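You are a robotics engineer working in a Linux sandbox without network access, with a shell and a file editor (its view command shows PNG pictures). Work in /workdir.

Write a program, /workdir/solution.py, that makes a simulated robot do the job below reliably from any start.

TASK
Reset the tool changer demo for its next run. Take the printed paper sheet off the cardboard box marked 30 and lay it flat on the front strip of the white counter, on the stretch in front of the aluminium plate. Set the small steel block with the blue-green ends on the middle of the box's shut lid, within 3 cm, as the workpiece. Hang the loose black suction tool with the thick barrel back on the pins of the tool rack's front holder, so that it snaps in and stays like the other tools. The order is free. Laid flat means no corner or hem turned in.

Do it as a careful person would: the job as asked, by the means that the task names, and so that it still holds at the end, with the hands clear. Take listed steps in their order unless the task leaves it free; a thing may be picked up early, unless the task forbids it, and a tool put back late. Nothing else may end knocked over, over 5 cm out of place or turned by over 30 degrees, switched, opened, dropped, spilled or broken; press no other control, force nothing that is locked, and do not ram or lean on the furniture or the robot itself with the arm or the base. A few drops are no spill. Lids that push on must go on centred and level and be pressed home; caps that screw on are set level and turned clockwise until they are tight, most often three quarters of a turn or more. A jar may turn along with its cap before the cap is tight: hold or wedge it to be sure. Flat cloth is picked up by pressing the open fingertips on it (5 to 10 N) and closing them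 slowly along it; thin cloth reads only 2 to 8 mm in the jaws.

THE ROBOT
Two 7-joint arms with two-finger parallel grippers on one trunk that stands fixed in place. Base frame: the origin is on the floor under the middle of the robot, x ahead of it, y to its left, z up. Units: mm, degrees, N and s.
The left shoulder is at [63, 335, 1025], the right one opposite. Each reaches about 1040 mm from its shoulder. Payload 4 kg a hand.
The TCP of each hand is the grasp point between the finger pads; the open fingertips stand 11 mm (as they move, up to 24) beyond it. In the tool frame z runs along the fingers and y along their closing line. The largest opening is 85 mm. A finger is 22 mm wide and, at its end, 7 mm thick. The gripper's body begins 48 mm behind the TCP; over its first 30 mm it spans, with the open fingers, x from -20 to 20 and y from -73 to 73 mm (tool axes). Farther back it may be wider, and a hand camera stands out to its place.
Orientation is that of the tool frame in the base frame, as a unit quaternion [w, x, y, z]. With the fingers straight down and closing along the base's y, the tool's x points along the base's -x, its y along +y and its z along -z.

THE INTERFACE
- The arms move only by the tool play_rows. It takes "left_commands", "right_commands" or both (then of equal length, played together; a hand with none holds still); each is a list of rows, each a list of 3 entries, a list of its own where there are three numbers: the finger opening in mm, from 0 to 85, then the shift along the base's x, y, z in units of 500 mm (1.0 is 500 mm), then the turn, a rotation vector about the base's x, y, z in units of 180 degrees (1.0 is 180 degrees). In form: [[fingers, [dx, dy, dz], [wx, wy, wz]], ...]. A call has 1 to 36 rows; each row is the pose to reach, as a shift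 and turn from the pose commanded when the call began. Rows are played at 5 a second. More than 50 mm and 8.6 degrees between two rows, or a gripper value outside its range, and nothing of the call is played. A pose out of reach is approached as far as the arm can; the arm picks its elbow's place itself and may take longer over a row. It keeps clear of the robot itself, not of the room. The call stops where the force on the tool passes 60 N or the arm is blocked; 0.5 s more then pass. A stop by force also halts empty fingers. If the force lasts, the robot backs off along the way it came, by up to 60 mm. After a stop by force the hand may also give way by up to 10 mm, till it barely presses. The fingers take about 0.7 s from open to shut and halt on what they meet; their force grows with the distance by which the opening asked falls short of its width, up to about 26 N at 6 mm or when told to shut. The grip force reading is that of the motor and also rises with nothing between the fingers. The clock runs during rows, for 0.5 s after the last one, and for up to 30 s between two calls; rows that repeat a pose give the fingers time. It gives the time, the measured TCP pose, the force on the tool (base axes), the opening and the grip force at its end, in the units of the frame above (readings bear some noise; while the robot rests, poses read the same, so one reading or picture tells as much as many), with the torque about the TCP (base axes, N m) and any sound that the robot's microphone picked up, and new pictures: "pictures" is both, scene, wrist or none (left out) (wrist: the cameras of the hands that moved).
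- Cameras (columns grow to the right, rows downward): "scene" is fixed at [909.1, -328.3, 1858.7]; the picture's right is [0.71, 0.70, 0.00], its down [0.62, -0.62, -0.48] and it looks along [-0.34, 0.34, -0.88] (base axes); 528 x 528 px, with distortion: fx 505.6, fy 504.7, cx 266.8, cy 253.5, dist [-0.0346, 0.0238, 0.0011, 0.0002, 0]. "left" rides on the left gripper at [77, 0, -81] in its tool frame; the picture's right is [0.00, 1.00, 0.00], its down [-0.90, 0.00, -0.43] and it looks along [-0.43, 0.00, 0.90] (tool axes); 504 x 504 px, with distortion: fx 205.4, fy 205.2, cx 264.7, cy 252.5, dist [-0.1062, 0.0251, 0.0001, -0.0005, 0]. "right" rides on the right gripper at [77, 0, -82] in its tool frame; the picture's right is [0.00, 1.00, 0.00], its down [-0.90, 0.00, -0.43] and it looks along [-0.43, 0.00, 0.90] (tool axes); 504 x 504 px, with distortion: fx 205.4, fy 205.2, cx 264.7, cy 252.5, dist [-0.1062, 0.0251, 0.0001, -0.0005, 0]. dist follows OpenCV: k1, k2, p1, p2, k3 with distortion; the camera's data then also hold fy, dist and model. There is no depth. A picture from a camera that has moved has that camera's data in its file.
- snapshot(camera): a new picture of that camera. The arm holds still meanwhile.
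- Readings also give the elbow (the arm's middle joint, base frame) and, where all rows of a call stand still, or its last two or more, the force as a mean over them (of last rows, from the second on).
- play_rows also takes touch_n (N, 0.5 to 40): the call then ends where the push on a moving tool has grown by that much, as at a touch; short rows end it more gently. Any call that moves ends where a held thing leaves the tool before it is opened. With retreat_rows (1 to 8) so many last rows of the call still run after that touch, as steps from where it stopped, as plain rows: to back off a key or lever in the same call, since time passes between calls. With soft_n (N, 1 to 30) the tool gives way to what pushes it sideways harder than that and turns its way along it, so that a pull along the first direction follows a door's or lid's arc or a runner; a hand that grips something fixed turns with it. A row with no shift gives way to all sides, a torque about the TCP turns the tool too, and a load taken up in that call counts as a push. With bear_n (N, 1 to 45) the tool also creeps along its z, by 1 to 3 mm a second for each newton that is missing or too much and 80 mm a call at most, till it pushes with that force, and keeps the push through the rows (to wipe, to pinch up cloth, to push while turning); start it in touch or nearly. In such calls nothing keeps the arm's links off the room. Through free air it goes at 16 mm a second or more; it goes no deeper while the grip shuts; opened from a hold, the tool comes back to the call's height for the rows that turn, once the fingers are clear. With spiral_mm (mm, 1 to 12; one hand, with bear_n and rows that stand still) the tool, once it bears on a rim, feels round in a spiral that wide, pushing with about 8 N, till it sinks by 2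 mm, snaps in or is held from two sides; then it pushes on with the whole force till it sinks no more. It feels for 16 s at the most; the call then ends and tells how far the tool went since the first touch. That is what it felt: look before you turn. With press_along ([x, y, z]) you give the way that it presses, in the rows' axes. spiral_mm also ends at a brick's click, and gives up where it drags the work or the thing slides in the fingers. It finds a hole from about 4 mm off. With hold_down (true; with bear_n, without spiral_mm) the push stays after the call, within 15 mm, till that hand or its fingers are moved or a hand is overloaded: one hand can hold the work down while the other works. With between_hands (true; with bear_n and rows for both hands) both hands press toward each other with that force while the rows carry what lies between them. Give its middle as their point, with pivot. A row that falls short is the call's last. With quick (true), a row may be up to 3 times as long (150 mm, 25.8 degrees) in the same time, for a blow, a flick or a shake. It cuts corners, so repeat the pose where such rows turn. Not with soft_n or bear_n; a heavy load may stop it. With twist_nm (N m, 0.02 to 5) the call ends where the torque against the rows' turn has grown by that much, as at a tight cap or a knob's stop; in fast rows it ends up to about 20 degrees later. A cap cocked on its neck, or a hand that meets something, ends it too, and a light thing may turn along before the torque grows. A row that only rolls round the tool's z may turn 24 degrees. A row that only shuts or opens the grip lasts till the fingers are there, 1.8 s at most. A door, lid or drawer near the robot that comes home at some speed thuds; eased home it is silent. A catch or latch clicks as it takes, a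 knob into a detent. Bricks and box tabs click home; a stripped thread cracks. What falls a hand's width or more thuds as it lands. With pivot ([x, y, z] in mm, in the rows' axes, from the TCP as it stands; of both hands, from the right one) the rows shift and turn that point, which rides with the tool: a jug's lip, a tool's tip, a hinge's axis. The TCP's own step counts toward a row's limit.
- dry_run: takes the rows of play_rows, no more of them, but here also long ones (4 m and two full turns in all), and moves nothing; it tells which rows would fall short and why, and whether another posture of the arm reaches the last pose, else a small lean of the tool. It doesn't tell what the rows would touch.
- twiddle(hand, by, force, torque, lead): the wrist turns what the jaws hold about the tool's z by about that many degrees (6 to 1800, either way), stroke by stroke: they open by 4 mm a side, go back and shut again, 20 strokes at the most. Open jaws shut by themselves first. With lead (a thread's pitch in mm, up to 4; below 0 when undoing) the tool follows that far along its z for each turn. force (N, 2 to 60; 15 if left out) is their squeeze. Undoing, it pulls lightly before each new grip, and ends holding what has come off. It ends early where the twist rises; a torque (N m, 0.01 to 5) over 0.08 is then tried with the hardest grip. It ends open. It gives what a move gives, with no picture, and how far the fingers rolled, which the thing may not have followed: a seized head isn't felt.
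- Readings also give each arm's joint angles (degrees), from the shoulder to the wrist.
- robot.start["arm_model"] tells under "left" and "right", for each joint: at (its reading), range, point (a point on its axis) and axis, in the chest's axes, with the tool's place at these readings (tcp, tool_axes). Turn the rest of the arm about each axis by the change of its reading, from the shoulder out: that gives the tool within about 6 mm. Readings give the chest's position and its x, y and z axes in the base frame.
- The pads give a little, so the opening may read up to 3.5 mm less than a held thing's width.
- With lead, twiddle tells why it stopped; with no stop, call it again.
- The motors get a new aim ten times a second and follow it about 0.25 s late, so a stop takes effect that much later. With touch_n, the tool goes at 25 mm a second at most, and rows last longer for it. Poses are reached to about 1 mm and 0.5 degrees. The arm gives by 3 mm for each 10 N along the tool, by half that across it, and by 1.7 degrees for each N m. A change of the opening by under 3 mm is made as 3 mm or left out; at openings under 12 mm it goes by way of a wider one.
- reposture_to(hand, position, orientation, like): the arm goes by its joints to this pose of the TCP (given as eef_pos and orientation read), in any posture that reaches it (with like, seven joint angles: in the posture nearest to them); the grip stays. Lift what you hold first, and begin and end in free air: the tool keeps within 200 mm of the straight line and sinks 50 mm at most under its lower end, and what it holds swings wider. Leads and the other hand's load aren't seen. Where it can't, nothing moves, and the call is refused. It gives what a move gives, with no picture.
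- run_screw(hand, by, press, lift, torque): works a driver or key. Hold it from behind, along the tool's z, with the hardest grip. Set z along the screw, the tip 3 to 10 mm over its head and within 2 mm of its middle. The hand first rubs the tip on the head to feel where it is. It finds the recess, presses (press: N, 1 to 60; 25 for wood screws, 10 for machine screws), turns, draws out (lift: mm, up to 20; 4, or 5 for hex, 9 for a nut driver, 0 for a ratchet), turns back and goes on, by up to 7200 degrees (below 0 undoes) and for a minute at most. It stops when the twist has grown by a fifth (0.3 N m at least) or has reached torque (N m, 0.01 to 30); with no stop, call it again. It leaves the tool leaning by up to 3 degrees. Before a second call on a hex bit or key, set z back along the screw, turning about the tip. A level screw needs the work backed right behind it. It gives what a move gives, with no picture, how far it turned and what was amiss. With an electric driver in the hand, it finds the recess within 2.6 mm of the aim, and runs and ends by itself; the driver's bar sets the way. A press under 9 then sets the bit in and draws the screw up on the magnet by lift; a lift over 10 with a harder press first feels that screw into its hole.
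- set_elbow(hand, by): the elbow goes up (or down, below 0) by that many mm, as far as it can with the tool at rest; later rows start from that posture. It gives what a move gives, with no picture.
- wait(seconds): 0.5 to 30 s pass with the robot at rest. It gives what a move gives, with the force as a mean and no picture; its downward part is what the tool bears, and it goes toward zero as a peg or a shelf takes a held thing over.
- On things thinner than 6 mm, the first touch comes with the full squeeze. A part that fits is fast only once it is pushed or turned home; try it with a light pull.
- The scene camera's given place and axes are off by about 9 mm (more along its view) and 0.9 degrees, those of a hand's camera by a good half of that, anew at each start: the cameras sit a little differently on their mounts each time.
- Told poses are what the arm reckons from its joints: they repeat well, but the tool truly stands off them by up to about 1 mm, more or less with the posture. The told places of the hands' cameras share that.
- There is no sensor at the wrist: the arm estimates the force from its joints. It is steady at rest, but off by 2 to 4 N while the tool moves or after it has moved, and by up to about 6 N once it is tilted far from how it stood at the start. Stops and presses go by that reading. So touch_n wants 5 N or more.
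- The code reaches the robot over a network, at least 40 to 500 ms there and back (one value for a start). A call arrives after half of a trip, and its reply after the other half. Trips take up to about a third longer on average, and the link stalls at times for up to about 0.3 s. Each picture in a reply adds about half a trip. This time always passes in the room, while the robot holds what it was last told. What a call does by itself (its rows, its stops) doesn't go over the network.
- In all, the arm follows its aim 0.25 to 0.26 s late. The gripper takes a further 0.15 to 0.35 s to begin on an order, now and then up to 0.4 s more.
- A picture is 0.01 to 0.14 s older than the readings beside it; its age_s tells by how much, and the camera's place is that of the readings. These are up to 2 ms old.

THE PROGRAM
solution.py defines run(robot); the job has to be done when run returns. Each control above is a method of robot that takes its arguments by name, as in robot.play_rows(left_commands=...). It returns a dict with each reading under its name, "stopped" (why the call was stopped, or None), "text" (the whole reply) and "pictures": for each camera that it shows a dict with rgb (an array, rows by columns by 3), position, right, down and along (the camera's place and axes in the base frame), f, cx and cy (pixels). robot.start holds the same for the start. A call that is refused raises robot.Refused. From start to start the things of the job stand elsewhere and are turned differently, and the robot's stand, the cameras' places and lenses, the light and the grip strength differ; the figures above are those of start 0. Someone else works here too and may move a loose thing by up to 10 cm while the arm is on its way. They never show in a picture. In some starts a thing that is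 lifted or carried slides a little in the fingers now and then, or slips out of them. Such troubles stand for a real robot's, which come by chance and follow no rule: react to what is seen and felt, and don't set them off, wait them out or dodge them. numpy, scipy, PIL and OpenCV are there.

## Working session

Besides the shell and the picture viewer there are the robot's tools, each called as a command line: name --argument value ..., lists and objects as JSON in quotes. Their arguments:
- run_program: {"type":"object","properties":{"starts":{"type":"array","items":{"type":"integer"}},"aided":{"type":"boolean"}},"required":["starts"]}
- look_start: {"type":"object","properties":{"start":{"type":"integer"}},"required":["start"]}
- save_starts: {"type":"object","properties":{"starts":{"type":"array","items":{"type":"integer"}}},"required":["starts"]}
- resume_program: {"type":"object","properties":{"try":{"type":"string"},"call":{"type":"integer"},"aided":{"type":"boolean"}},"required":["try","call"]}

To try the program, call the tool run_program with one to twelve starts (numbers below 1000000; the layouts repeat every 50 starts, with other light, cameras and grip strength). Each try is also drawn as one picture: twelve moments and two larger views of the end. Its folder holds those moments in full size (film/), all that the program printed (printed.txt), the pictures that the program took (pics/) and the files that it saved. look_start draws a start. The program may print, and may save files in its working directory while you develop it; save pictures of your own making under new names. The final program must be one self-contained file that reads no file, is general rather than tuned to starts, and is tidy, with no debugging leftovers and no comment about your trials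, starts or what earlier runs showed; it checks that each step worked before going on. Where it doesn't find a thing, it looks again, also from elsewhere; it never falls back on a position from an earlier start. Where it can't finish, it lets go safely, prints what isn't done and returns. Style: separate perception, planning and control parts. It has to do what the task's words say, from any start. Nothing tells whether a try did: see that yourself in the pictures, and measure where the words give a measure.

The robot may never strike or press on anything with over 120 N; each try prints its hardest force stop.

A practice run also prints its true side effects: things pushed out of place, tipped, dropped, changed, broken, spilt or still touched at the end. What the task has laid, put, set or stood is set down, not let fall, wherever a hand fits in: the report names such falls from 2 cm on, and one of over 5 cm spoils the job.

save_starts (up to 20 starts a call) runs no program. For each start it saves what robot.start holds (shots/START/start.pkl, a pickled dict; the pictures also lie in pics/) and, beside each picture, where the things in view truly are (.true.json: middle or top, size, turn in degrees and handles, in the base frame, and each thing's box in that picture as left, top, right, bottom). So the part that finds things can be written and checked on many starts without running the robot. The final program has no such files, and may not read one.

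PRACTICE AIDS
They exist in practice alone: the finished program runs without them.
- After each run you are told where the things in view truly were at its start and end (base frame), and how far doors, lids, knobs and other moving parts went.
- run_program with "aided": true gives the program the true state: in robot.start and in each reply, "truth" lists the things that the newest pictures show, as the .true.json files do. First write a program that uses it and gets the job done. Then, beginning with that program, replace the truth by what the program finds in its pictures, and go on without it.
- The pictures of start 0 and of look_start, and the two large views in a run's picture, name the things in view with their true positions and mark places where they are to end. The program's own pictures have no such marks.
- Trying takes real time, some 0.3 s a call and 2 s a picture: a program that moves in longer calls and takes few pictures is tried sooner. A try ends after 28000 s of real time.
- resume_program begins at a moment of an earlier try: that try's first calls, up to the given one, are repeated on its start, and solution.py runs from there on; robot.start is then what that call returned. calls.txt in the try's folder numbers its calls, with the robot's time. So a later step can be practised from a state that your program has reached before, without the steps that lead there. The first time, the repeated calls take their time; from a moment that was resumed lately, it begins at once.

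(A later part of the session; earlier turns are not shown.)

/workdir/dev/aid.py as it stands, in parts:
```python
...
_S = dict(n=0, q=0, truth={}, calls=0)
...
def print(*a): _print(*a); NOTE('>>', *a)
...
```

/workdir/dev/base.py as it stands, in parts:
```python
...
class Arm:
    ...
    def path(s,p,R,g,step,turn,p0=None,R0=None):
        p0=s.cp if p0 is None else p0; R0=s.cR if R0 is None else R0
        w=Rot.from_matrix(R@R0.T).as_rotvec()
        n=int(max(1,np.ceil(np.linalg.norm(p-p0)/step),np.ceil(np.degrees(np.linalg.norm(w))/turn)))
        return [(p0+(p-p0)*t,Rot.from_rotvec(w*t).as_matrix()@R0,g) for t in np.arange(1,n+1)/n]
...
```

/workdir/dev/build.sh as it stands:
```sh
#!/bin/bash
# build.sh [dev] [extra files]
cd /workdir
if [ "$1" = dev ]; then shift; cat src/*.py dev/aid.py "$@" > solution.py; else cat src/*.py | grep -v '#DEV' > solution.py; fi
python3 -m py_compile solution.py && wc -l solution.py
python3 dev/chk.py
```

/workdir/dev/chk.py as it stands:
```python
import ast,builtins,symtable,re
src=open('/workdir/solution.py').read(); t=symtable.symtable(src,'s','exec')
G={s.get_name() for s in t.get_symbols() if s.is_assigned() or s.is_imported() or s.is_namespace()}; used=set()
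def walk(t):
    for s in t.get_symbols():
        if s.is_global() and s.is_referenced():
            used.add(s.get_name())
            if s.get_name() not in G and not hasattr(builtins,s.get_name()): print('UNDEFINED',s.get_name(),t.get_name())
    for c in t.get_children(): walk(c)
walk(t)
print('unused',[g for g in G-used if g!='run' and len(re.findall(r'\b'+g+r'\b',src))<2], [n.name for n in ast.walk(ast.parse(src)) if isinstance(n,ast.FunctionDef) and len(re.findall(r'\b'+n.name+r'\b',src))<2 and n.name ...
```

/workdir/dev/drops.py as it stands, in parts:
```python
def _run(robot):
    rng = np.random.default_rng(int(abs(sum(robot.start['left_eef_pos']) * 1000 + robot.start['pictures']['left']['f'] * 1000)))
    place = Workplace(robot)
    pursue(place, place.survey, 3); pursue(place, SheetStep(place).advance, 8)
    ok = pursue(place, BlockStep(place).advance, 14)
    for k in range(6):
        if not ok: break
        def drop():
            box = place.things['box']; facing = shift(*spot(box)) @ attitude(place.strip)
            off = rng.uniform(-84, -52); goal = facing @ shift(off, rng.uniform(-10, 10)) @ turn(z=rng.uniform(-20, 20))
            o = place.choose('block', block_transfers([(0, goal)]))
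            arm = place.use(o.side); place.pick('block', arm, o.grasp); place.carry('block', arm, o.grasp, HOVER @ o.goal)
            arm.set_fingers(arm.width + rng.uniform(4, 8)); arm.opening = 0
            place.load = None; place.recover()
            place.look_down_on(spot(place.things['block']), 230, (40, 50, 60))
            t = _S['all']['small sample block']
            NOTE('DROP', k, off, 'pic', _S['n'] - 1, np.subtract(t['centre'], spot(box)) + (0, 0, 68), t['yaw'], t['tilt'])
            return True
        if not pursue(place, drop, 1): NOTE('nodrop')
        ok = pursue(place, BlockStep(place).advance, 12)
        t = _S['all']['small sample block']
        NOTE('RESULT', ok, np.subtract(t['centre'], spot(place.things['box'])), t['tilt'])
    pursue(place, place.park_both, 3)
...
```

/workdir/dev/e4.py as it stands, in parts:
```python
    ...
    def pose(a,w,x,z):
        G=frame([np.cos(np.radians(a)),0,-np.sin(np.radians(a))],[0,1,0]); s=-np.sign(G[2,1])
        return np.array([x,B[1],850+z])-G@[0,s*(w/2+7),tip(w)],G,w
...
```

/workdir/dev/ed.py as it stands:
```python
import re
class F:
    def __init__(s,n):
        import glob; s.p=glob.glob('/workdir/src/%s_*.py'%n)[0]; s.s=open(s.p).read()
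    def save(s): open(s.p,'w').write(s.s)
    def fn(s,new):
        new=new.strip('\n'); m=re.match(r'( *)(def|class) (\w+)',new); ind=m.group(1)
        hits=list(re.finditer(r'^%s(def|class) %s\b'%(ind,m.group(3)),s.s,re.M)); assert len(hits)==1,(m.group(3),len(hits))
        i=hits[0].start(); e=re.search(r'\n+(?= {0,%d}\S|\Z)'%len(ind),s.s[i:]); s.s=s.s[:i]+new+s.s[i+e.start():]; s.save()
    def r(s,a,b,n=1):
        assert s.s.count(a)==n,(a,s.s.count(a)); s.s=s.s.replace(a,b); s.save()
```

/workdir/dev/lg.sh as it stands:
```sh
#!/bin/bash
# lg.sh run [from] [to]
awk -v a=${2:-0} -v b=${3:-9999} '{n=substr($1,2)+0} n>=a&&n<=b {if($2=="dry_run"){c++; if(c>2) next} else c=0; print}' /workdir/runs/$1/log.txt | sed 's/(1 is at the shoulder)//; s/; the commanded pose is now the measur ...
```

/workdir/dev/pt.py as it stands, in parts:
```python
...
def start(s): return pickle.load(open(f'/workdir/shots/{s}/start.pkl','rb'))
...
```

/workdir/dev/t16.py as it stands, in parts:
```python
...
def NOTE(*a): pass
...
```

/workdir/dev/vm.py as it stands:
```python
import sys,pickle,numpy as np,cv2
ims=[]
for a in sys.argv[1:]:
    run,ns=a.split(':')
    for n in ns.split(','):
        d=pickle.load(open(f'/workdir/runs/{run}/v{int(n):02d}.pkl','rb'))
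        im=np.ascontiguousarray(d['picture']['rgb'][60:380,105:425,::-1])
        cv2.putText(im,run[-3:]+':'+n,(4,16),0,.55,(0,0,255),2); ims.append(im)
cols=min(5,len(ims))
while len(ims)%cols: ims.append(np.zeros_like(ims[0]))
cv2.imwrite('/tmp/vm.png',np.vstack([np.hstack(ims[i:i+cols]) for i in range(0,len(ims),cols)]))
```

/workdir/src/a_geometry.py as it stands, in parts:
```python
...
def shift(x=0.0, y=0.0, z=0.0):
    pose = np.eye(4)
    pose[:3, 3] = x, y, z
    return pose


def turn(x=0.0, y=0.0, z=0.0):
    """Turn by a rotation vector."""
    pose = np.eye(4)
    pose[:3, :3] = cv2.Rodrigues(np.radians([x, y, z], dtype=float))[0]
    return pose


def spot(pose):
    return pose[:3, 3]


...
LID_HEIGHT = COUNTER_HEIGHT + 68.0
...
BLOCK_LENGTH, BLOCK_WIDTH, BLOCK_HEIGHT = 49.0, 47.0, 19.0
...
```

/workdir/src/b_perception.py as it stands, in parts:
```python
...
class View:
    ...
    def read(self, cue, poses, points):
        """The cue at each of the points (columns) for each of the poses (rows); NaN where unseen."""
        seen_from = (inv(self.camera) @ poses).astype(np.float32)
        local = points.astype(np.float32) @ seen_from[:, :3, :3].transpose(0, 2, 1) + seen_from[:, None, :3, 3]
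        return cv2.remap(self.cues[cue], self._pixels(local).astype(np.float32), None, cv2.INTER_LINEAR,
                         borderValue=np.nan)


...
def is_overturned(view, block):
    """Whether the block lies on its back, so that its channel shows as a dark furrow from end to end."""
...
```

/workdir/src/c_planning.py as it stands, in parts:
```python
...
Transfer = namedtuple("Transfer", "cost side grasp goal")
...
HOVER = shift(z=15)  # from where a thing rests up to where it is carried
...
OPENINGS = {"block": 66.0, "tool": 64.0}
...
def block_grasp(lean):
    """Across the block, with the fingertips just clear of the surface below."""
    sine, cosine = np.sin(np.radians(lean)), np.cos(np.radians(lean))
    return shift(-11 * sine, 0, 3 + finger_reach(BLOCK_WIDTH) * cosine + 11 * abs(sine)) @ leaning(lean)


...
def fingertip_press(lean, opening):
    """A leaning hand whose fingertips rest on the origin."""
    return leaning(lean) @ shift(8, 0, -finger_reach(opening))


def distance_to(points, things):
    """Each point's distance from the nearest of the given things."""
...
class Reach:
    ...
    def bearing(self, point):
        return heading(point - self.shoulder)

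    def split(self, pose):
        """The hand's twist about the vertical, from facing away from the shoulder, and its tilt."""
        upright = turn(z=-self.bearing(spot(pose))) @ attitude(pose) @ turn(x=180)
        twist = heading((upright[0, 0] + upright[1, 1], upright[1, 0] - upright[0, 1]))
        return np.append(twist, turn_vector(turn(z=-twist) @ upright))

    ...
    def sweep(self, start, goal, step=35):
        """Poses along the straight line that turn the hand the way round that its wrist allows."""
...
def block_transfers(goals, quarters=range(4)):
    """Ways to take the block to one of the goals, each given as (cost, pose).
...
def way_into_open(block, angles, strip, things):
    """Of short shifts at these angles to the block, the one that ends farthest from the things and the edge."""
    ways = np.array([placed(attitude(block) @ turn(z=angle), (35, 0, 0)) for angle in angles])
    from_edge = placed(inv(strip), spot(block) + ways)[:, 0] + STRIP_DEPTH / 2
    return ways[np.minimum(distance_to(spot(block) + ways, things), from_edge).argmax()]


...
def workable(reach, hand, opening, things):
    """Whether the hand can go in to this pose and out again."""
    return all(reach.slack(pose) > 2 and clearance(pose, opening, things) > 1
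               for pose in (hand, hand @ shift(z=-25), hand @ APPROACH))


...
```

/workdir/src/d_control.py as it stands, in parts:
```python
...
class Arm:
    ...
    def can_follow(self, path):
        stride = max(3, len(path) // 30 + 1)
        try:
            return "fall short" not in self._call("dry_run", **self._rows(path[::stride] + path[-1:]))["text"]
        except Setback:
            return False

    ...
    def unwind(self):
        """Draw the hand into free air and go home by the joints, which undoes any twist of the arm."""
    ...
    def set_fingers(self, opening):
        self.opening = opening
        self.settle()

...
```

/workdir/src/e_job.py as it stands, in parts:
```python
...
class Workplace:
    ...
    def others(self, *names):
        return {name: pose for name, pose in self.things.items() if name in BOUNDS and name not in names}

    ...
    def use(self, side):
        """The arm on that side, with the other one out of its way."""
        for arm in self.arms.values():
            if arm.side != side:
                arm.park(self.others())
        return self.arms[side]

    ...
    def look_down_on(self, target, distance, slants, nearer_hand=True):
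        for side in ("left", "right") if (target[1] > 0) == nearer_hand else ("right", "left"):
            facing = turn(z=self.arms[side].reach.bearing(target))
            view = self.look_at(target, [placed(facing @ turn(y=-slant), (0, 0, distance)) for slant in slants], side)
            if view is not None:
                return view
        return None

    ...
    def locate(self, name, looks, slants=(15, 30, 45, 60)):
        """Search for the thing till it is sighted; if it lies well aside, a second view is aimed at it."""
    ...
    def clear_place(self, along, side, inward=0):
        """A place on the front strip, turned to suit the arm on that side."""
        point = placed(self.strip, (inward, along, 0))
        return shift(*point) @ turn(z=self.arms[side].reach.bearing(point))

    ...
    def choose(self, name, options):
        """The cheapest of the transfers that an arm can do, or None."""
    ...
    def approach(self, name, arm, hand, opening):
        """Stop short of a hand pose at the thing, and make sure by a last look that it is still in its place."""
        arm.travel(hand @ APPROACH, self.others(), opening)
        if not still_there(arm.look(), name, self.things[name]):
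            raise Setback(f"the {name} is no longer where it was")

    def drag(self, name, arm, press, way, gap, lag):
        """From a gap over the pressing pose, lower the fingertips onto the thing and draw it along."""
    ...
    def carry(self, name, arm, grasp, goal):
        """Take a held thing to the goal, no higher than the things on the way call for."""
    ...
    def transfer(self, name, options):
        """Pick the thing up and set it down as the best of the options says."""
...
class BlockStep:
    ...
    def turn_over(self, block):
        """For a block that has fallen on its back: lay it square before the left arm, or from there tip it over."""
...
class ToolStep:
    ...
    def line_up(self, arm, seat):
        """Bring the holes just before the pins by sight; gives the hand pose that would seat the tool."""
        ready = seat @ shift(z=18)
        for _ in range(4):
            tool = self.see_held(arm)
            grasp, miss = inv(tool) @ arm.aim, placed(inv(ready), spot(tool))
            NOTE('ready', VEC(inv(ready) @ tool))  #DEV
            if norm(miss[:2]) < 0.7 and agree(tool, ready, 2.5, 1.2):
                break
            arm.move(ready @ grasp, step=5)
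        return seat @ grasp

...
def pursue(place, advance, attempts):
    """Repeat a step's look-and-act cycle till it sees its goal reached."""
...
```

run_program --starts '[35,24,45,7,12,19]' --aided true

```text
start 35: the program ran to its end; ended at 1270 s after 766 calls; force stops 0; side effects: none; picture: runs/037_start35/film.png
truly, at the start (base frame, mm): printed paper sheet middle [745.0, 95.0, 918.0], its own corners [[691.0, 177.0, 918.0], [692.0, 13.0, 920.0], [799.0, 13.0, 918.0], [798.0, 178.0, 919.0]], 100% lying open; counter front strip top [505.0, 120.0, 850.0], turned -90.0 degrees; small sample block middle [518.0, -168.0, 859.0], turned 161.0 degrees; box top top [746.0, 95.0, 918.0], turned -90.0 degrees; front tool holder middle [773.0, -90.0, 1028.0], turned 87.0 degrees
truly, at the end (base frame, mm): printed paper sheet middle [516.0, 50.0, 850.0], its own corners [[463.0, 133.0, 851.0], [462.0, -32.0, 853.0], [569.0, -32.0, 850.0], [570.0, 133.0, 851.0]], 100% lying open; counter front strip top [505.0, 120.0, 850.0], turned -90.0 degrees; small sample block middle [692.0, 92.0, 927.0], turned -179.0 degrees; box top top [746.0, 95.0, 918.0], turned -90.0 degrees; front tool holder middle [773.0, -90.0, 1028.0], turned 87.0 degrees; suction tool middle [670.0, -266.0, 874.0], turned -90.0 degrees; grey laptop network plug middle [695.0, -477.0, 862.0], turned 1.0 degrees; demo flyer middle [485.0, -680.0, 850.0], its own corners [[400.0, -777.0, 850.0], [547.0, -792.0, 850.0], [569.0, -583.0, 850.0], [422.0, -568.0, 850.0]], 100% lying open; grey laptop ctrl key middle [722.0, -512.0, 873.0], slid to -0.0 (shut 0.0, open 2.0)
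truly, parts that move: white cardboard box lid turns from 0 (shut) to 165 (open) degrees: -0 at the start, -0 to -0 on the way, -0 at the end; grey laptop ctrl key slides from 0 (shut) to 2 (open) mm: -0 at the start, -0 to -0 on the way, -0 at the end; grey laptop caps key slides from 0 (shut) to 2 (open) mm: -0 at the start, -0 to -0 on the way, -0 at the end; grey laptop grave key slides from 0 (shut) to 2 (open) mm: -0 at the start, -0 to -0 on the way, -0 at the end; dark laptop right key slides from 0 (shut) to 2 (open) mm: -0 at the start, -0 to -0 on the way, -0 at the end; dark laptop down key slides from 0 (shut) to 2 (open) mm: -0 at the start, -0 to -0 on the way, -0 at the end; dark laptop end key slides from 0 (shut) to 2 (open) mm: -0 at the start, -0 to -0 on the way, -0 at the end; dark laptop up key slides from 0 (shut) to 2 (open) mm: -0 at the start, -0 to -0 on the way, -0 at the end

start 24: the program ran to its end; ended at 1012 s after 603 calls; force stops 0; side effects: none; picture: runs/037_start24/film.png
truly, at the start (base frame, mm): printed paper sheet middle [845.0, 95.0, 918.0], its own corners [[791.0, 177.0, 918.0], [792.0, 13.0, 920.0], [899.0, 13.0, 918.0], [898.0, 178.0, 919.0]], 100% lying open; counter front strip top [605.0, 120.0, 850.0], turned -90.0 degrees; small sample block middle [598.0, -361.0, 859.0], turned 117.0 degrees; box top top [846.0, 95.0, 918.0], turned -90.0 degrees; front tool holder middle [873.0, -90.0, 1028.0], turned 87.0 degrees
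truly, at the end (base frame, mm): printed paper sheet middle [617.0, 49.0, 850.0], its own corners [[564.0, 132.0, 850.0], [563.0, -33.0, 852.0], [670.0, -34.0, 850.0], [671.0, 131.0, 851.0]], 100% lying open; counter front strip top [605.0, 120.0, 850.0], turned -90.0 degrees; small sample block middle [845.0, 94.0, 927.0], turned 90.0 degrees; box top top [845.0, 95.0, 918.0], turned -90.0 degrees; front tool holder middle [873.0, -90.0, 1028.0], turned 87.0 degrees
truly, parts that move: white cardboard box lid turns from 0 (shut) to 165 (open) degrees: -0 at the start, -0 to -0 on the way, -0 at the end; grey laptop ctrl key slides from 0 (shut) to 2 (open) mm: -0 at the start, -0 to -0 on the way, -0 at the end; grey laptop shift key slides from 0 (shut) to 2 (open) mm: -0 at the start, -0 to -0 on the way, -0 at the end; grey laptop caps key slides from 0 (shut) to 2 (open) mm: -0 at the start, -0 to -0 on the way, -0 at the end; dark laptop right key slides from 0 (shut) to 2 (open) mm: -0 at the start, -0 to -0 on the way, -0 at the end; dark laptop down key slides from 0 (shut) to 2 (open) mm: -0 at the start, -0 to -0 on the way, -0 at the end; dark laptop end key slides from 0 (shut) to 2 (open) mm: -0 at the start, -0 to -0 on the way, -0 at the end; dark laptop up key slides from 0 (shut) to 2 (open) mm: -0 at the start, -0 to -0 on the way, -0 at the end

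start 45: the program ran to its end; ended at 1119 s after 579 calls; force stops 0; side effects: none; picture: runs/037_start45/film.png
truly, at the start (base frame, mm): printed paper sheet middle [795.0, 95.0, 918.0], its own corners [[741.0, 177.0, 918.0], [742.0, 13.0, 920.0], [849.0, 13.0, 918.0], [848.0, 178.0, 919.0]], 100% lying open; counter front strip top [555.0, 120.0, 850.0], turned -90.0 degrees; small sample block middle [544.0, -386.0, 859.0], turned -153.0 degrees; box top top [796.0, 95.0, 918.0], turned -90.0 degrees; front tool holder middle [823.0, -90.0, 1028.0], turned 87.0 degrees
truly, at the end (base frame, mm): printed paper sheet middle [566.0, 50.0, 850.0], its own corners [[512.0, 132.0, 850.0], [514.0, -33.0, 852.0], [621.0, -32.0, 850.0], [618.0, 133.0, 851.0]], 100% lying open; counter front strip top [555.0, 120.0, 850.0], turned -90.0 degrees; small sample block middle [798.0, 94.0, 927.0], turned 89.0 degrees; box top top [795.0, 95.0, 918.0], turned -90.0 degrees; front tool holder middle [823.0, -90.0, 1028.0], turned 87.0 degrees; suction tool middle [720.0, -266.0, 874.0], turned -90.0 degrees; demo flyer middle [535.0, -680.0, 850.0], its own corners [[450.0, -777.0, 850.0], [597.0, -792.0, 850.0], [619.0, -583.0, 850.0], [472.0, -568.0, 850.0]], 100% lying open
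truly, parts that move: white cardboard box lid turns from 0 (shut) to 165 (open) degrees: -0 at the start, -0 to -0 on the way, -0 at the end; grey laptop ctrl key slides from 0 (shut) to 2 (open) mm: -0 at the start, -0 to -0 on the way, -0 at the end; dark laptop right key slides from 0 (shut) to 2 (open) mm: -0 at the start, -0 to -0 on the way, -0 at the end; dark laptop down key slides from 0 (shut) to 2 (open) mm: -0 at the start, -0 to -0 on the way, -0 at the end; dark laptop end key slides from 0 (shut) to 2 (open) mm: -0 at the start, -0 to -0 on the way, -0 at the end; dark laptop up key slides from 0 (shut) to 2 (open) mm: -0 at the start, -0 to -0 on the way, -0 at the end; dark laptop left key slides from 0 (shut) to 2 (open) mm: -0 at the start, -0 to -0 on the way, -0 at the end; dark laptop shift key slides from 0 (shut) to 2 (open) mm: -0 at the start, -0 to -0 on the way, -0 at the end

start 7: the program ran to its end; ended at 1458 s after 774 calls; force stops 0; side effects: none; picture: runs/037_start7/film.png
truly, at the start (base frame, mm): printed paper sheet middle [745.0, 95.0, 918.0], its own corners [[691.0, 177.0, 918.0], [692.0, 13.0, 920.0], [799.0, 13.0, 918.0], [798.0, 178.0, 919.0]], 100% lying open; counter front strip top [505.0, 120.0, 850.0], turned -90.0 degrees; small sample block middle [562.0, -26.0, 859.0], turned 125.0 degrees; box top top [746.0, 95.0, 918.0], turned -90.0 degrees; front tool holder middle [773.0, -90.0, 1028.0], turned 87.0 degrees
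truly, at the end (base frame, mm): printed paper sheet middle [517.0, 50.0, 850.0], its own corners [[463.0, 133.0, 850.0], [464.0, -32.0, 852.0], [570.0, -32.0, 850.0], [570.0, 133.0, 851.0]], 100% lying open; counter front strip top [505.0, 120.0, 850.0], turned -90.0 degrees; small sample block middle [746.0, 96.0, 927.0], turned 180.0 degrees; box top top [746.0, 95.0, 918.0], turned -90.0 degrees; front tool holder middle [773.0, -90.0, 1028.0], turned 87.0 degrees; suction tool middle [670.0, -266.0, 874.0], turned -90.0 degrees; grey laptop network plug middle [695.0, -477.0, 862.0], turned 1.0 degrees; demo flyer middle [485.0, -680.0, 850.0], its own corners [[400.0, -777.0, 850.0], [547.0, -792.0, 850.0], [569.0, -583.0, 850.0], [422.0, -568.0, 850.0]], 100% lying open; grey laptop ctrl key middle [722.0, -512.0, 873.0], slid to -0.0 (shut 0.0, open 2.0)
truly, parts that move: white cardboard box lid turns from 0 (shut) to 165 (open) degrees: -0 at the start, -0 to -0 on the way, -0 at the end; grey laptop ctrl key slides from 0 (shut) to 2 (open) mm: -0 at the start, -0 to -0 on the way, -0 at the end; grey laptop caps key slides from 0 (shut) to 2 (open) mm: -0 at the start, -0 to -0 on the way, -0 at the end; grey laptop grave key slides from 0 (shut) to 2 (open) mm: -0 at the start, -0 to -0 on the way, -0 at the end; dark laptop right key slides from 0 (shut) to 2 (open) mm: -0 at the start, -0 to -0 on the way, -0 at the end; dark laptop down key slides from 0 (shut) to 2 (open) mm: -0 at the start, -0 to -0 on the way, -0 at the end; dark laptop end key slides from 0 (shut) to 2 (open) mm: -0 at the start, -0 to -0 on the way, -0 at the end; dark laptop up key slides from 0 (shut) to 2 (open) mm: -0 at the start, -0 to -0 on the way, -0 at the end

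start 12: the program ran to its end; ended at 1467 s after 947 calls; force stops 0; side effects: box was pushed out of place; picture: runs/037_start12/film.png
truly, at the start (base frame, mm): printed paper sheet middle [795.0, 145.0, 918.0], its own corners [[741.0, 227.0, 918.0], [742.0, 63.0, 920.0], [849.0, 63.0, 918.0], [848.0, 228.0, 919.0]], 100% lying open; counter front strip top [555.0, 170.0, 850.0], turned -90.0 degrees; small sample block middle [442.0, -285.0, 859.0], turned -167.0 degrees; box top top [796.0, 145.0, 918.0], turned -90.0 degrees; front tool holder middle [823.0, -40.0, 1028.0], turned 87.0 degrees
truly, at the end (base frame, mm): printed paper sheet middle [563.0, 83.0, 850.0], its own corners [[534.0, 177.0, 850.0], [489.0, 18.0, 853.0], [592.0, -11.0, 850.0], [637.0, 148.0, 851.0]], 100% lying open; counter front strip top [555.0, 170.0, 850.0], turned -90.0 degrees; small sample block middle [875.0, 147.0, 927.0], turned -90.0 degrees; box top top [876.0, 146.0, 918.0], turned -90.0 degrees; front tool holder middle [823.0, -40.0, 1028.0], turned 87.0 degrees; demo flyer middle [535.0, -630.0, 850.0], its own corners [[450.0, -727.0, 850.0], [597.0, -742.0, 850.0], [619.0, -533.0, 850.0], [472.0, -518.0, 850.0]], 100% lying open
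truly, parts that move: white cardboard box lid turns from 0 (shut) to 165 (open) degrees: -0 at the start, -0 to -0 on the way, -0 at the end; grey laptop ctrl key slides from 0 (shut) to 2 (open) mm: -0 at the start, -0 to -0 on the way, -0 at the end; grey laptop shift key slides from 0 (shut) to 2 (open) mm: -0 at the start, -0 to -0 on the way, -0 at the end; grey laptop caps key slides from 0 (shut) to 2 (open) mm: -0 at the start, -0 to -0 on the way, -0 at the end; dark laptop right key slides from 0 (shut) to 2 (open) mm: -0 at the start, -0 to -0 on the way, -0 at the end; dark laptop down key slides from 0 (shut) to 2 (open) mm: -0 at the start, -0 to -0 on the way, -0 at the end; dark laptop end key slides from 0 (shut) to 2 (open) mm: -0 at the start, -0 to -0 on the way, -0 at the end; dark laptop up key slides from 0 (shut) to 2 (open) mm: -0 at the start, -0 to -0 on the way, -0 at the end

start 19: the program ran to its end; ended at 1200 s after 708 calls; force stops 0; side effects: none; picture: runs/037_start19/film.png
truly, at the start (base frame, mm): printed paper sheet middle [795.0, 95.0, 918.0], its own corners [[741.0, 177.0, 918.0], [742.0, 13.0, 920.0], [849.0, 13.0, 918.0], [848.0, 178.0, 919.0]], 100% lying open; counter front strip top [555.0, 120.0, 850.0], turned -90.0 degrees; small sample block middle [566.0, -65.0, 859.0], turned 53.0 degrees; box top top [796.0, 95.0, 918.0], turned -90.0 degrees; front tool holder middle [823.0, -90.0, 1028.0], turned 87.0 degrees
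truly, at the end (base frame, mm): printed paper sheet middle [568.0, 49.0, 850.0], its own corners [[515.0, 131.0, 850.0], [514.0, -33.0, 853.0], [621.0, -34.0, 850.0], [622.0, 131.0, 851.0]], 100% lying open; counter front strip top [555.0, 120.0, 850.0], turned -90.0 degrees; small sample block middle [796.0, 95.0, 927.0], turned 0.0 degrees; box top top [795.0, 95.0, 918.0], turned -90.0 degrees; front tool holder middle [823.0, -90.0, 1028.0], turned 87.0 degrees; suction tool middle [720.0, -266.0, 874.0], turned -90.0 degrees; demo flyer middle [535.0, -680.0, 850.0], its own corners [[450.0, -777.0, 850.0], [597.0, -792.0, 850.0], [619.0, -583.0, 850.0], [472.0, -568.0, 850.0]], 100% lying open
truly, parts that move: white cardboard box lid turns from 0 (shut) to 165 (open) degrees: -0 at the start, -0 to -0 on the way, -0 at the end; grey laptop ctrl key slides from 0 (shut) to 2 (open) mm: -0 at the start, -0 to -0 on the way, -0 at the end; dark laptop right key slides from 0 (shut) to 2 (open) mm: -0 at the start, -0 to -0 on the way, -0 at the end; dark laptop down key slides from 0 (shut) to 2 (open) mm: -0 at the start, -0 to -0 on the way, -0 at the end; dark laptop end key slides from 0 (shut) to 2 (open) mm: -0 at the start, -0 to -0 on the way, -0 at the end; dark laptop up key slides from 0 (shut) to 2 (open) mm: -0 at the start, -0 to -0 on the way, -0 at the end; dark laptop left key slides from 0 (shut) to 2 (open) mm: -0 at the start, -0 to -0 on the way, -0 at the end; dark laptop pgdn key slides from 0 (shut) to 2 (open) mm: -0 at the start, -0 to -0 on the way, -0 at the end
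```

```bash
cd /workdir && cat > dev/dr.sh <<'E'
for d in /workdir/runs/$1*; do echo == $d; grep -E "DROP|RESULT|>>|drag block|nodrop|force" $d/log.txt | sed 's/; the commanded pose.*//' | cut -d' ' -f2- | uniq -c | cut -c5-130; done
E
bash dev/dr.sh 037
```

```text
== /workdir/runs/037_start12
  1 >> Setback: stopped in row 17 (left hand): the held thing left the tool
  1 DROP 0 -70.25 pic 23 [-120.9   -9.     9. ] 178.00 180
  1 >> Setback: stopped in row 24 (left hand): the held thing left the tool
  1 >> Setback: stopped in row 4 (right hand): the held thing left the tool
  1 >> Setback: stopped in row 6 (left hand): the held thing left the tool
  1 RESULT True [-2.3 -0.3  9. ] 0
  1 DROP 1 -59.93 pic 41 [-132.3   71.7    9. ] -165.00 180
  1 >> Setback: stopped in row 16 (left hand): the held thing left the tool
  1 RESULT True [-3.4  0.1  9. ] 0
  1 DROP 2 -75.80 pic 61 [-74.4 -65.9  22. ] 90.00 31
  1 >> Setback: stopped in row 3 (left hand): the held thing left the tool
  1 RESULT True [-0.9 -0.9  9. ] 0
  1 DROP 3 -57.15 pic 71 [-110.9  -25.9   15. ] 69.00 180
  1 >> Setback: stopped in row 26 (left hand): the held thing left the tool
  1 RESULT True [-3.3 -1.2  9. ] 0
  1 DROP 4 -67.82 pic 87 [-149.3   42.8   13. ] 125.00 173
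  1 >> Setback: stopped in row 8 (right hand): the held thing left the tool
  1 >> Setback: stopped in row 4 (left hand): the held thing left the tool
  1 RESULT True [-0.9 -0.9  9. ] 0
  1 DROP 5 -77.09 pic 106 [-81.9 -72.9  15. ] -97.00 0
  1 RESULT True [-1.3  0.4  9. ] 0
== /workdir/runs/037_start19
  1 >> Setback: the block is not in the fingers.
  1 DROP 0 -65.39 pic 25 [-149.7  -63.     9. ] 10.00 0
  1 RESULT True [0.3 0.5 9. ] 0
  1 DROP 1 -79.70 pic 33 [ -74.7 -171.5   13. ] 79.00 11
  1 RESULT True [-0.2  1.   9. ] 0
  1 DROP 2 -64.15 pic 42 [-119.2  171.     9. ] -99.00 180
  1 >> Setback: stopped in row 4 (left hand): the held thing left the tool
  1 >> Setback: a pose was out of reach.
  1 >> Setback: stopped in row 21 (left hand): the held thing left the tool
  1 RESULT True [-0.7 -0.3  9. ] 0
  1 DROP 3 -81.21 pic 71 [-80.7 -74.3   9. ] 100.00 0
  1 RESULT True [-0.8  1.8  9. ] 0
  1 >> Setback: stopped in row 4 (left hand): the held thing left the tool
  1 nodrop
  1 RESULT True [-0.9 -1.2  9. ] 0
  1 DROP 5 -82.15 pic 82 [-91.9 -90.2   9. ] 51.00 0
  1 RESULT True [ 0.4 -0.3  9. ] 0
== /workdir/runs/037_start24
  1 DROP 0 -65.39 pic 25 [-78.  -41.2  27. ] 110.00 52
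  1 drag block 0.79 [-34.8   4.    0. ]
  1 >> Setback: no hand could take the block where it lay.
  1 RESULT True [0.8 0.4 9. ] 0
  1 DROP 1 -79.70 pic 34 [-123.2 -107.6    9. ] -173.00 180
  1 RESULT True [-1.5  0.   9. ] 0
  1 DROP 2 -64.15 pic 47 [-146.5  162.     9. ] -105.00 180
  1 RESULT True [-0.1 -0.5  9. ] 0
  1 DROP 3 -81.21 pic 66 [-71.1 -70.5  18. ] 90.00 56
  1 RESULT True [ 0.7 -0.5 18. ] 56
  1 DROP 4 -53.13 pic 73 [-41.3 -12.5  77. ] 74.00 0
  1 RESULT True [-0.1 -1.3  9. ] 0
  1 >> Setback: the block is no longer where it was.
  1 nodrop
  1 RESULT True [-0.4 -1.3  9. ] 0
== /workdir/runs/037_start35
  1 >> Setback: the block is no longer where it was.
  1 DROP 0 -74.28 pic 23 [-90.7  77.4   9. ] 64.00 0
  1 RESULT True [ 2.6 -0.4  9. ] 0
  1 DROP 1 -62.20 pic 30 [-127.4 -105.4    9. ] 65.00 0
  1 RESULT True [ 0.5 -0.5  9. ] 0
  1 DROP 2 -69.24 pic 37 [-170.5    3.5   10. ] 26.00 180
  1 RESULT True [ 0.3 -0.4  9. ] 0
  1 DROP 3 -55.61 pic 50 [-53.7   1.6  77. ] -162.00 0
 12 >> Setback: a pose was out of reach.
  1 RESULT False [-26.9  -1.9  24. ] 1
== /workdir/runs/037_start45
  1 DROP 0 -70.50 pic 20 [-210.9  -69.2   10. ] -55.00 0
  1 RESULT True [-1.9 -0.7  9. ] 0
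  1 DROP 1 -52.04 pic 29 [-52.9  -6.7  77. ] -7.00 0
  1 RESULT True [-0.9 -0.2  9. ] 0
  1 DROP 2 -82.82 pic 34 [-157.9   43.8    9. ] 171.00 180
  1 RESULT True [0.4 0.  9. ] 0
  1 DROP 3 -55.42 pic 47 [-54.6  -4.   77. ] 177.00 0
  1 RESULT True [ 0.1 -0.2  9. ] 0
  1 DROP 4 -74.34 pic 52 [-174.9 -102.2   10. ] -125.00 180
  1 RESULT True [-0.9  1.   9. ] 0
  1 DROP 5 -64.26 pic 65 [ -81.9 -100.     9. ] 96.00 0
  1 RESULT True [ 0.9 -1.2  9. ] 0
== /workdir/runs/037_start7
  1 DROP 0 -64.15 pic 22 [-86.3  99.9   9. ] 61.00 0
  1 RESULT True [-1.5 -0.1  9. ] 0
  1 DROP 1 -62.00 pic 29 [-96.5 -44.1   9. ] 85.00 0
  1 >> Setback: the block is not in the fingers.
  1 RESULT True [ 1.3 -0.3  9. ] 0
  1 DROP 2 -74.25 pic 40 [-144.7  -26.3    9. ] -30.00 180
  1 >> Setback: a pose was out of reach.
  1 RESULT True [-0.7  0.1  9. ] 0
  1 DROP 3 -77.01 pic 56 [-147.7   -3.9    9. ] 5.00 180
  1 RESULT True [ 0.6 -0.6  9. ] 0
  1 DROP 4 -65.86 pic 69 [ -79.4 -153.6    9. ] -96.00 0
  1 RESULT True [ 2.7 -0.7  9. ] 0
  1 DROP 5 -67.15 pic 78 [-120.3  175.3    9. ] 95.00 180
  1 RESULT True [ 0.6 -0.1  9. ] 0
```

```bash
cd /workdir && awk '/DROP 3/{f=1} f{print; n++} n>22{exit}' runs/037_start35/log.txt | cut -c1-240; grep -E "see box|DROP|transfer|>>" runs/037_start12/log.txt | sed 's/  */ /g; s/yaw.*//; s/; the comm.*//; s/see box pic//' | cut -c1-110 | awk '{ if ($0 ~ /918\. \] $/) { split($0,a,"["); x=a[4]+0; if (x-last>3 || last-x>3) {print prev2; print prev; print "   BOX", $0}; last=x } else {prev2=prev; prev=$0} }'
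```

```text
[384] DROP 3 -55.61 pic 50 [-53.7   1.6  77. ] -162.00 0
[387] see box pic 51 [0.6] [745.2  94.2 918. ] yaw -178.64 err [ 0.2 -0.8  0. ] (-90.0, None)
[387] see block pic 51 [0.61] [692.1  96.5 927. ] yaw 9.59 err [ 1.1 -0.5  0. ] (-162.0, 0)
[388] transfer 7.50 left [ -2.8   0.   26.7  -0.  -15.   -0. ] [745.2  94.2 918.    0.    0.    0.2]
[391] there block 0.32 3.44 4.08
[392] in 0.26 0.27
[393] grip 46.80
[395] play_rows left hand out of reach, approached as far as the arm can: row 5 (row 5: joint 3, 5 at its end (1 is at the shoulder); short by 10.0 mm and 3.0 degrees)
[395] >> Setback: a pose was out of reach.
[406] down 921.05
[417] see box pic 53 [0.58] [744.2  94.6 918. ] yaw 0.89 err [-0.8 -0.4  0. ] (-90.0, None)
[417] see block pic 53 [0.65] [693.3  94.9 927. ] yaw 6.10 err [ 1.3 -1.1  0. ] (-171.0, 0)
[418] transfer 7.50 left [ -2.8   0.   26.7  -0.  -15.   -0. ] [744.2  94.6 918.    0.    0.    0.2]
[421] there block 0.35 3.16 5.19
[422] in 0.95 0.65
[423] grip 46.80
[425] play_rows left hand out of reach, approached as far as the arm can: row 5 (row 5: joint 3, 5 at its end (1 is at the shoulder); short by 10.0 mm and 3.0 degrees)
[425] >> Setback: a pose was out of reach.
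[437] down 917.97
[448] see box pic 55 [0.58] [744.2  94.8 918. ] yaw 1.24 err [-1.8 -0.2  0. ] (-90.0, None)
[448] see block pic 55 [0.65] [693.   95.3 927. ] yaw 6.48 err [1.  0.3 0. ] (-173.0, 0)
[449] transfer 7.50 left [ -2.8   0.   26.7  -0.  -15.   -0. ] [744.2  94.8 918.    0.    0.    0.2]
[452] there block 0.36 2.60 8.45


   BOX [10]  3 [0.54] [796.1 147.2 918. ] 
[401] >> Setback: stopped in row 16 (left hand): the held thing left the tool
[416] transfer 12.50 left [ -4.6 0. 27.2 -0. -25. -0. ] [795.8 145.6 918. 0. 0. 0. ]
   BOX [470]  56 [0.02, 0.6, 0.56] [875.8 146.9 918. ] 
```

```bash
cd /workdir && dev/lg.sh 037_start12 385 471 | cut -c1-150; awk '{n=substr($1,2)+0} n>=418 && n<=428' runs/037_start12/joints.txt;  awk '{n=substr($1,2)+0} n>=386 && n<=396' runs/037_start35/joints.txt; grep -h "out of reach, appr" runs/037_start{7,19}/log.txt | cut -c1-200;  python3 dev/vm.py 037_start12:50,51,52,53 037_start24:68,69,70,76 037_start7:42,43
```

```text
[390] see box pic 49 [0.31, 0.54] [795.8 145.6 918. ] yaw 0.47 err [0.8 0.6 0. ] (-90.0, None)
[390] see block None pic 49 [0.28]
[393] see block pic 50 [0.9] [481.1 360.4 859. ] yaw -266.38 err [-0.9 0.4 0. ] (-87.0, 0)
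[394] transfer 7.50 left [ -2.8 0. 26.7 -0. -15. -0. ] [795.8 145.6 918. 0. 0. 0. ]
[397] there block 0.92 0.97 0.48
[398] in 0.54 0.30
[399] grip 46.80
[401] play_rows stopped in row 16 (left hand): the held thing left the tool
[401] >> Setback: stopped in row 16 (left hand): the held thing left the tool.
[408] see box pic 52 [0.0, 0.55] [795.8 145.6 918. ] yaw -179.70 err [0.8 0.6 0. ] (-90.0, None)
[408] see block None pic 52 [0.28]
[411] see block pic 53 [0.92] [647.3 175.9 859. ] yaw 28.44 err [0.3 1.9 0. ] (-152.0, 0)
[412] dry_run left (row 9: joint 1 at its end ; short by 18.0 mm and 0.0 degrees; another posture of the arm reaches the last pose)
[413] dry_run left (row 4: joint 7 at its end ; short by 20.0 mm and 23.0 degrees; another posture of the arm reaches the last pose)
[416] transfer 12.50 left [ -4.6 0. 27.2 -0. -25. -0. ] [795.8 145.6 918. 0. 0. 0. ]
[419] there block 0.92 1.03 1.25
[420] in 1.42 0.30
[421] grip 46.80
[456] down 870.98
[470] see box pic 56 [0.02, 0.6, 0.56] [875.8 146.9 918. ] yaw 0.22 err [-0.2 0.9 0. ] (-90.0, None)
[470] see block None pic 56 [0.27]
[418] left [620. 161. 930.] [ 172.  -47.  118.   89. -110.  -72.   82.] [ 365.  360. 1314.] w 66.1
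[420] left [643. 174. 876.] [ 172.  -53.  122.   90. -105.  -67.   79.] [ 390.  363. 1284.] w 66.1
[421] left [643. 174. 876.] [ 172.  -53.  122.   90. -105.  -67.   79.] [ 390.  363. 1284.] w 46.8
[422] left [643. 174. 891.] [ 171.  -52.  121.   89. -106.  -69.   81.] [ 385.  365. 1290.] w 46.8
[423] left [790. 145. 958.] [ 174.  -62.  112.   54. -108.  -72.  135.] [ 427.  358. 1229.] w 45.6
[424] left [790. 145. 958.] [ 173.  -62.  112.   54. -108.  -72.  135.] [ 427.  358. 1229.] w 45.6
[425] left [790. 146. 955.] [ 173.  -62.  112.   54. -108.  -72.  135.] [ 427.  360. 1228.] w 45.6
[426] left [790. 146. 954.] [ 173.  -62.  112.   54. -108.  -72.  134.] [ 428.  359. 1228.] w 45.6
[427] left [790. 146. 952.] [ 173.  -62.  112.   55. -107.  -72.  134.] [ 428.  359. 1227.] w 45.6
[428] left [790. 146. 950.] [ 173.  -62.  112.   55. -107.  -71.  134.] [ 429.  360. 1226.] w 45.6
[386] left [639. 135. 985.] [-129.  -34. -129.  123. -141.   40.  131.] [ 197.  133. 1371.] w 85.2
[390] left [ 674.   93. 1003.] [-156.  -42. -176.   56. -174.  -70.  148.] [ 307.  199. 1340.] w 66.0
[392] left [690.  96. 945.] [-156.  -45. -176.   59. -175.  -63.  148.] [ 327.  193. 1321.] w 66.0
[393] left [690.  96. 945.] [-156.  -45. -176.   59. -175.  -63.  148.] [ 327.  194. 1321.] w 46.8
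[394] left [689.  96. 960.] [-156.  -45. -176.   57. -175.  -65.  148.] [ 324.  195. 1324.] w 46.8
[395] left [732.  94. 960.] [-158.  -51. -176.   46. -174.  -70.  156.] [ 355.  191. 1291.] w 46.8
[396] left [732.  94. 959.] [-158.  -51. -176.   46. -174.  -70.  156.] [ 355.  191. 1291.] w 46.8
[372] play_rows left hand out of reach, approached as far as the arm can: row 29 (row 29: joint 3, 5 at its end (1 is at the shoulder); short by 9.0 mm and 3.0 degrees)
[440] play_rows left hand out of reach, approached as far as the arm can: row 32 (row 32: joint 1 at its end (1 is at the shoulder); short by 15.0 mm and 0.0 degrees)
```

View /tmp/vm.png

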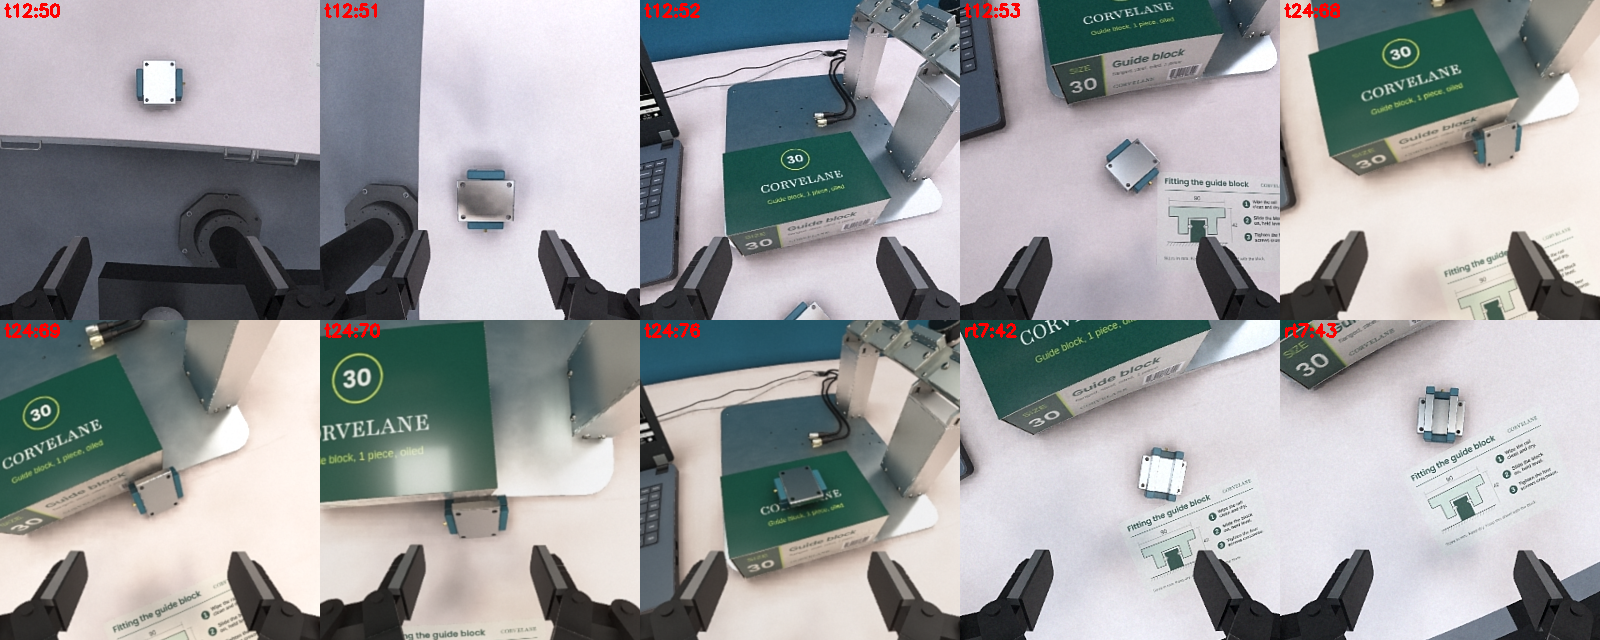

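```bash
cd /workdir && python3 - <<'E'
import sys,glob,re; sys.path.insert(0,'dev')
import numpy as np
n=m=0
for f in sorted(glob.glob('runs/03[0-3]*/joints.txt')+glob.glob('runs/02[6-9]*/joints.txt')):
    hit=[l.split()[0]+l.split()[1][0] for l in open(f) if np.abs(np.array(re.findall(r'\[([^\]]*)\]',l)[2].split(),float))[[0,2]].max()>120]
    n+=1
    if hit: m+=1; print(f[5:20],hit[0],hit[-1],len(hit),end=' | ')
print(n,m)
from ed import F
c=F('c'); d=F('d'); e=F('e'); a=F('a')
a.r('''def roll_of(tool):''','''def is_on_lid(pose):
    return pose[2, 3] > LID_HEIGHT - 5


def roll_of(tool):''')
c.r('''def way_to_level(''','''def arrival(goal):
    """From a goal up to where a thing is carried; over the lid it clears the edge even if it sags in the fingers."""
    return HOVER @ HOVER if is_on_lid(goal) else HOVER


def way_to_level(''')
c.fn('''
def is_hemmed_in(block, things, distance):
    """Whether the block lies on the counter with its middle nearer than that to something else."""
    return not is_on_lid(block) and distance_to([spot(block)], things)[0] < distance
''')
d.r('''    def park(self, things):''','''    def ease_joints(self):
        """Unwind if the shoulder or the upper arm has come round toward its stop."""
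        if np.abs(self.joints[[0, 2]]).max() > 125:
            self.unwind()

    def park(self, things):''')
e.r('HOVER @ pick, HOVER @ place, things)','HOVER @ pick, arrival(option.goal) @ place, things)')
e.r('self.carry(name, arm, option.grasp, HOVER @ option.goal)','self.carry(name, arm, option.grasp, arrival(option.goal) @ option.goal)')
e.r('self.carry(name, arm, grasp, HOVER @ origin)','self.carry(name, arm, grasp, arrival(origin) @ origin)')
e.r('''        option = self.choose(name, options)
        if option is None:''','''        for arm in self.arms.values():
            arm.ease_joints()
        option = self.choose(name, options)
        if option is None:''')
e.r('''is_hemmed_in(self.things[name], self.others(name)):
                self.nudge_block(range(0, 360, 15))''','''is_hemmed_in(self.things[name], self.others(name), 75):
                self.nudge_block()''')
e.fn('''
    def nudge_block(self, angles=range(0, 360, 15)):
        """Rest shut fingertips on the block and draw them toward the open; tells whether a hand could get there."""
        block, things = self.things["block"], self.others("block")
        for swing, lean, arm in product((0, 35, -35), (35, 20, 50), self.arms.values()):
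            facing = turn(z=arm.reach.bearing(spot(block)) + swing)
            press = shift(*spot(block)) @ shift(z=BLOCK_HEIGHT) @ facing @ fingertip_press(lean, 0)
            if workable(arm.reach, press, 0, things) and arm.can_follow(arm.reach.sweep(arm.aim, press)):
                self.approach("block", self.use(arm.side), press, OPENINGS["block"])
                arm.set_fingers(0)
                self.drag("block", arm, press, way_into_open(block, angles, self.strip, things), gap=22, lag=2.8)
                return True
        return False
''')
e.fn('''
    def get_upright(self):
        """Whether the block is found upright on the counter; if a fall has left it otherwise, work on that."""
        place = self.place
        try:
            block, _, view = place.locate("block", ["block"])
        except Setback:
            place.locate("block", ["block on end"])
            place.nudge_block(angles=(0, 180))
            return False
        may_lean = is_hemmed_in(block, place.others("block"), 32)
        if not self.righting_moves_left or not (may_lean or is_overturned(view, block)):
            return True
        self.righting_moves_left -= 1
        if may_lean:
            return not place.nudge_block()
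        self.turn_over(block)
        return False
''')
e.r('''        self.righting_moves_left -= 1
        ready =''','''        ready =''')
e.r('self.righting_moves_left = 7','self.righting_moves_left = 9')
E
python3 - <<'E'
p='/workdir/dev/drops.py'; s=open(p).read()
s=s.replace("int(abs(sum(robot.start['left_eef_pos']) * 1000 + robot.start['pictures']['left']['f'] * 1000))","int(robot.start['pictures']['left']['rgb'].sum())").replace('range(6)','range(4)').replace('rng.uniform(-84, -52)','rng.uniform(-84, -62)')
s=s.replace("        if not pursue(place, drop, 1)","""        def stand():
            ready = place.clear_place(-230, 'left', inward=30)
            place.transfer('block', block_transfers([(0, ready)], (0, 2)))
            b, _, _ = place.locate('block', ['block']); to = place.clear_place(260, 'left', inward=-50)
            place.transfer('block', [Transfer(0, 'left', turn(z=w) @ block_grasp(l), to @ shift(z=26) @ turn(y=90) @ shift(z=-9.5) @ turn(z=-w)) for w in (0, 180) for l in (72, 63)])
            place.look_down_on(spot(place.things['block']), 230, (15, 30, 45))
            t = _S['all']['small sample block']; NOTE('DROP stand', 'pic', _S['n'] - 1, t['centre'], t['yaw'], t['tilt'])
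            return True
        if not pursue(place, stand if k == 0 else drop, 1)""")
open(p,'w').write(s)
E
dev/build.sh dev dev/drops.py
```

```text
026_start14/joi [288]l [289]l 2 | 026_start28/joi [217]l [218]l 2 | 026_start48/joi [52]l [188]l 3 | 026_start59/joi [189]l [190]l 2 | 028_start1006/j [147]l [148]l 2 | 028_start1016/j [152]l [452]l 14 | 029_start1001/j [320]l [321]l 2 | 029_start1002/j [79]l [115]r 4 | 030_start1005/j [325]l [326]l 2 | 030_start1007/j [276]l [280]l 3 | 031_start1008/j [88]l [89]l 2 | 031_start1016/j [102]l [336]l 100 | 032_start1008/j [118]l [352]l 12 | 032_start1010/j [128]l [129]l 2 | 27 14
1548 solution.py
unused [] []
```

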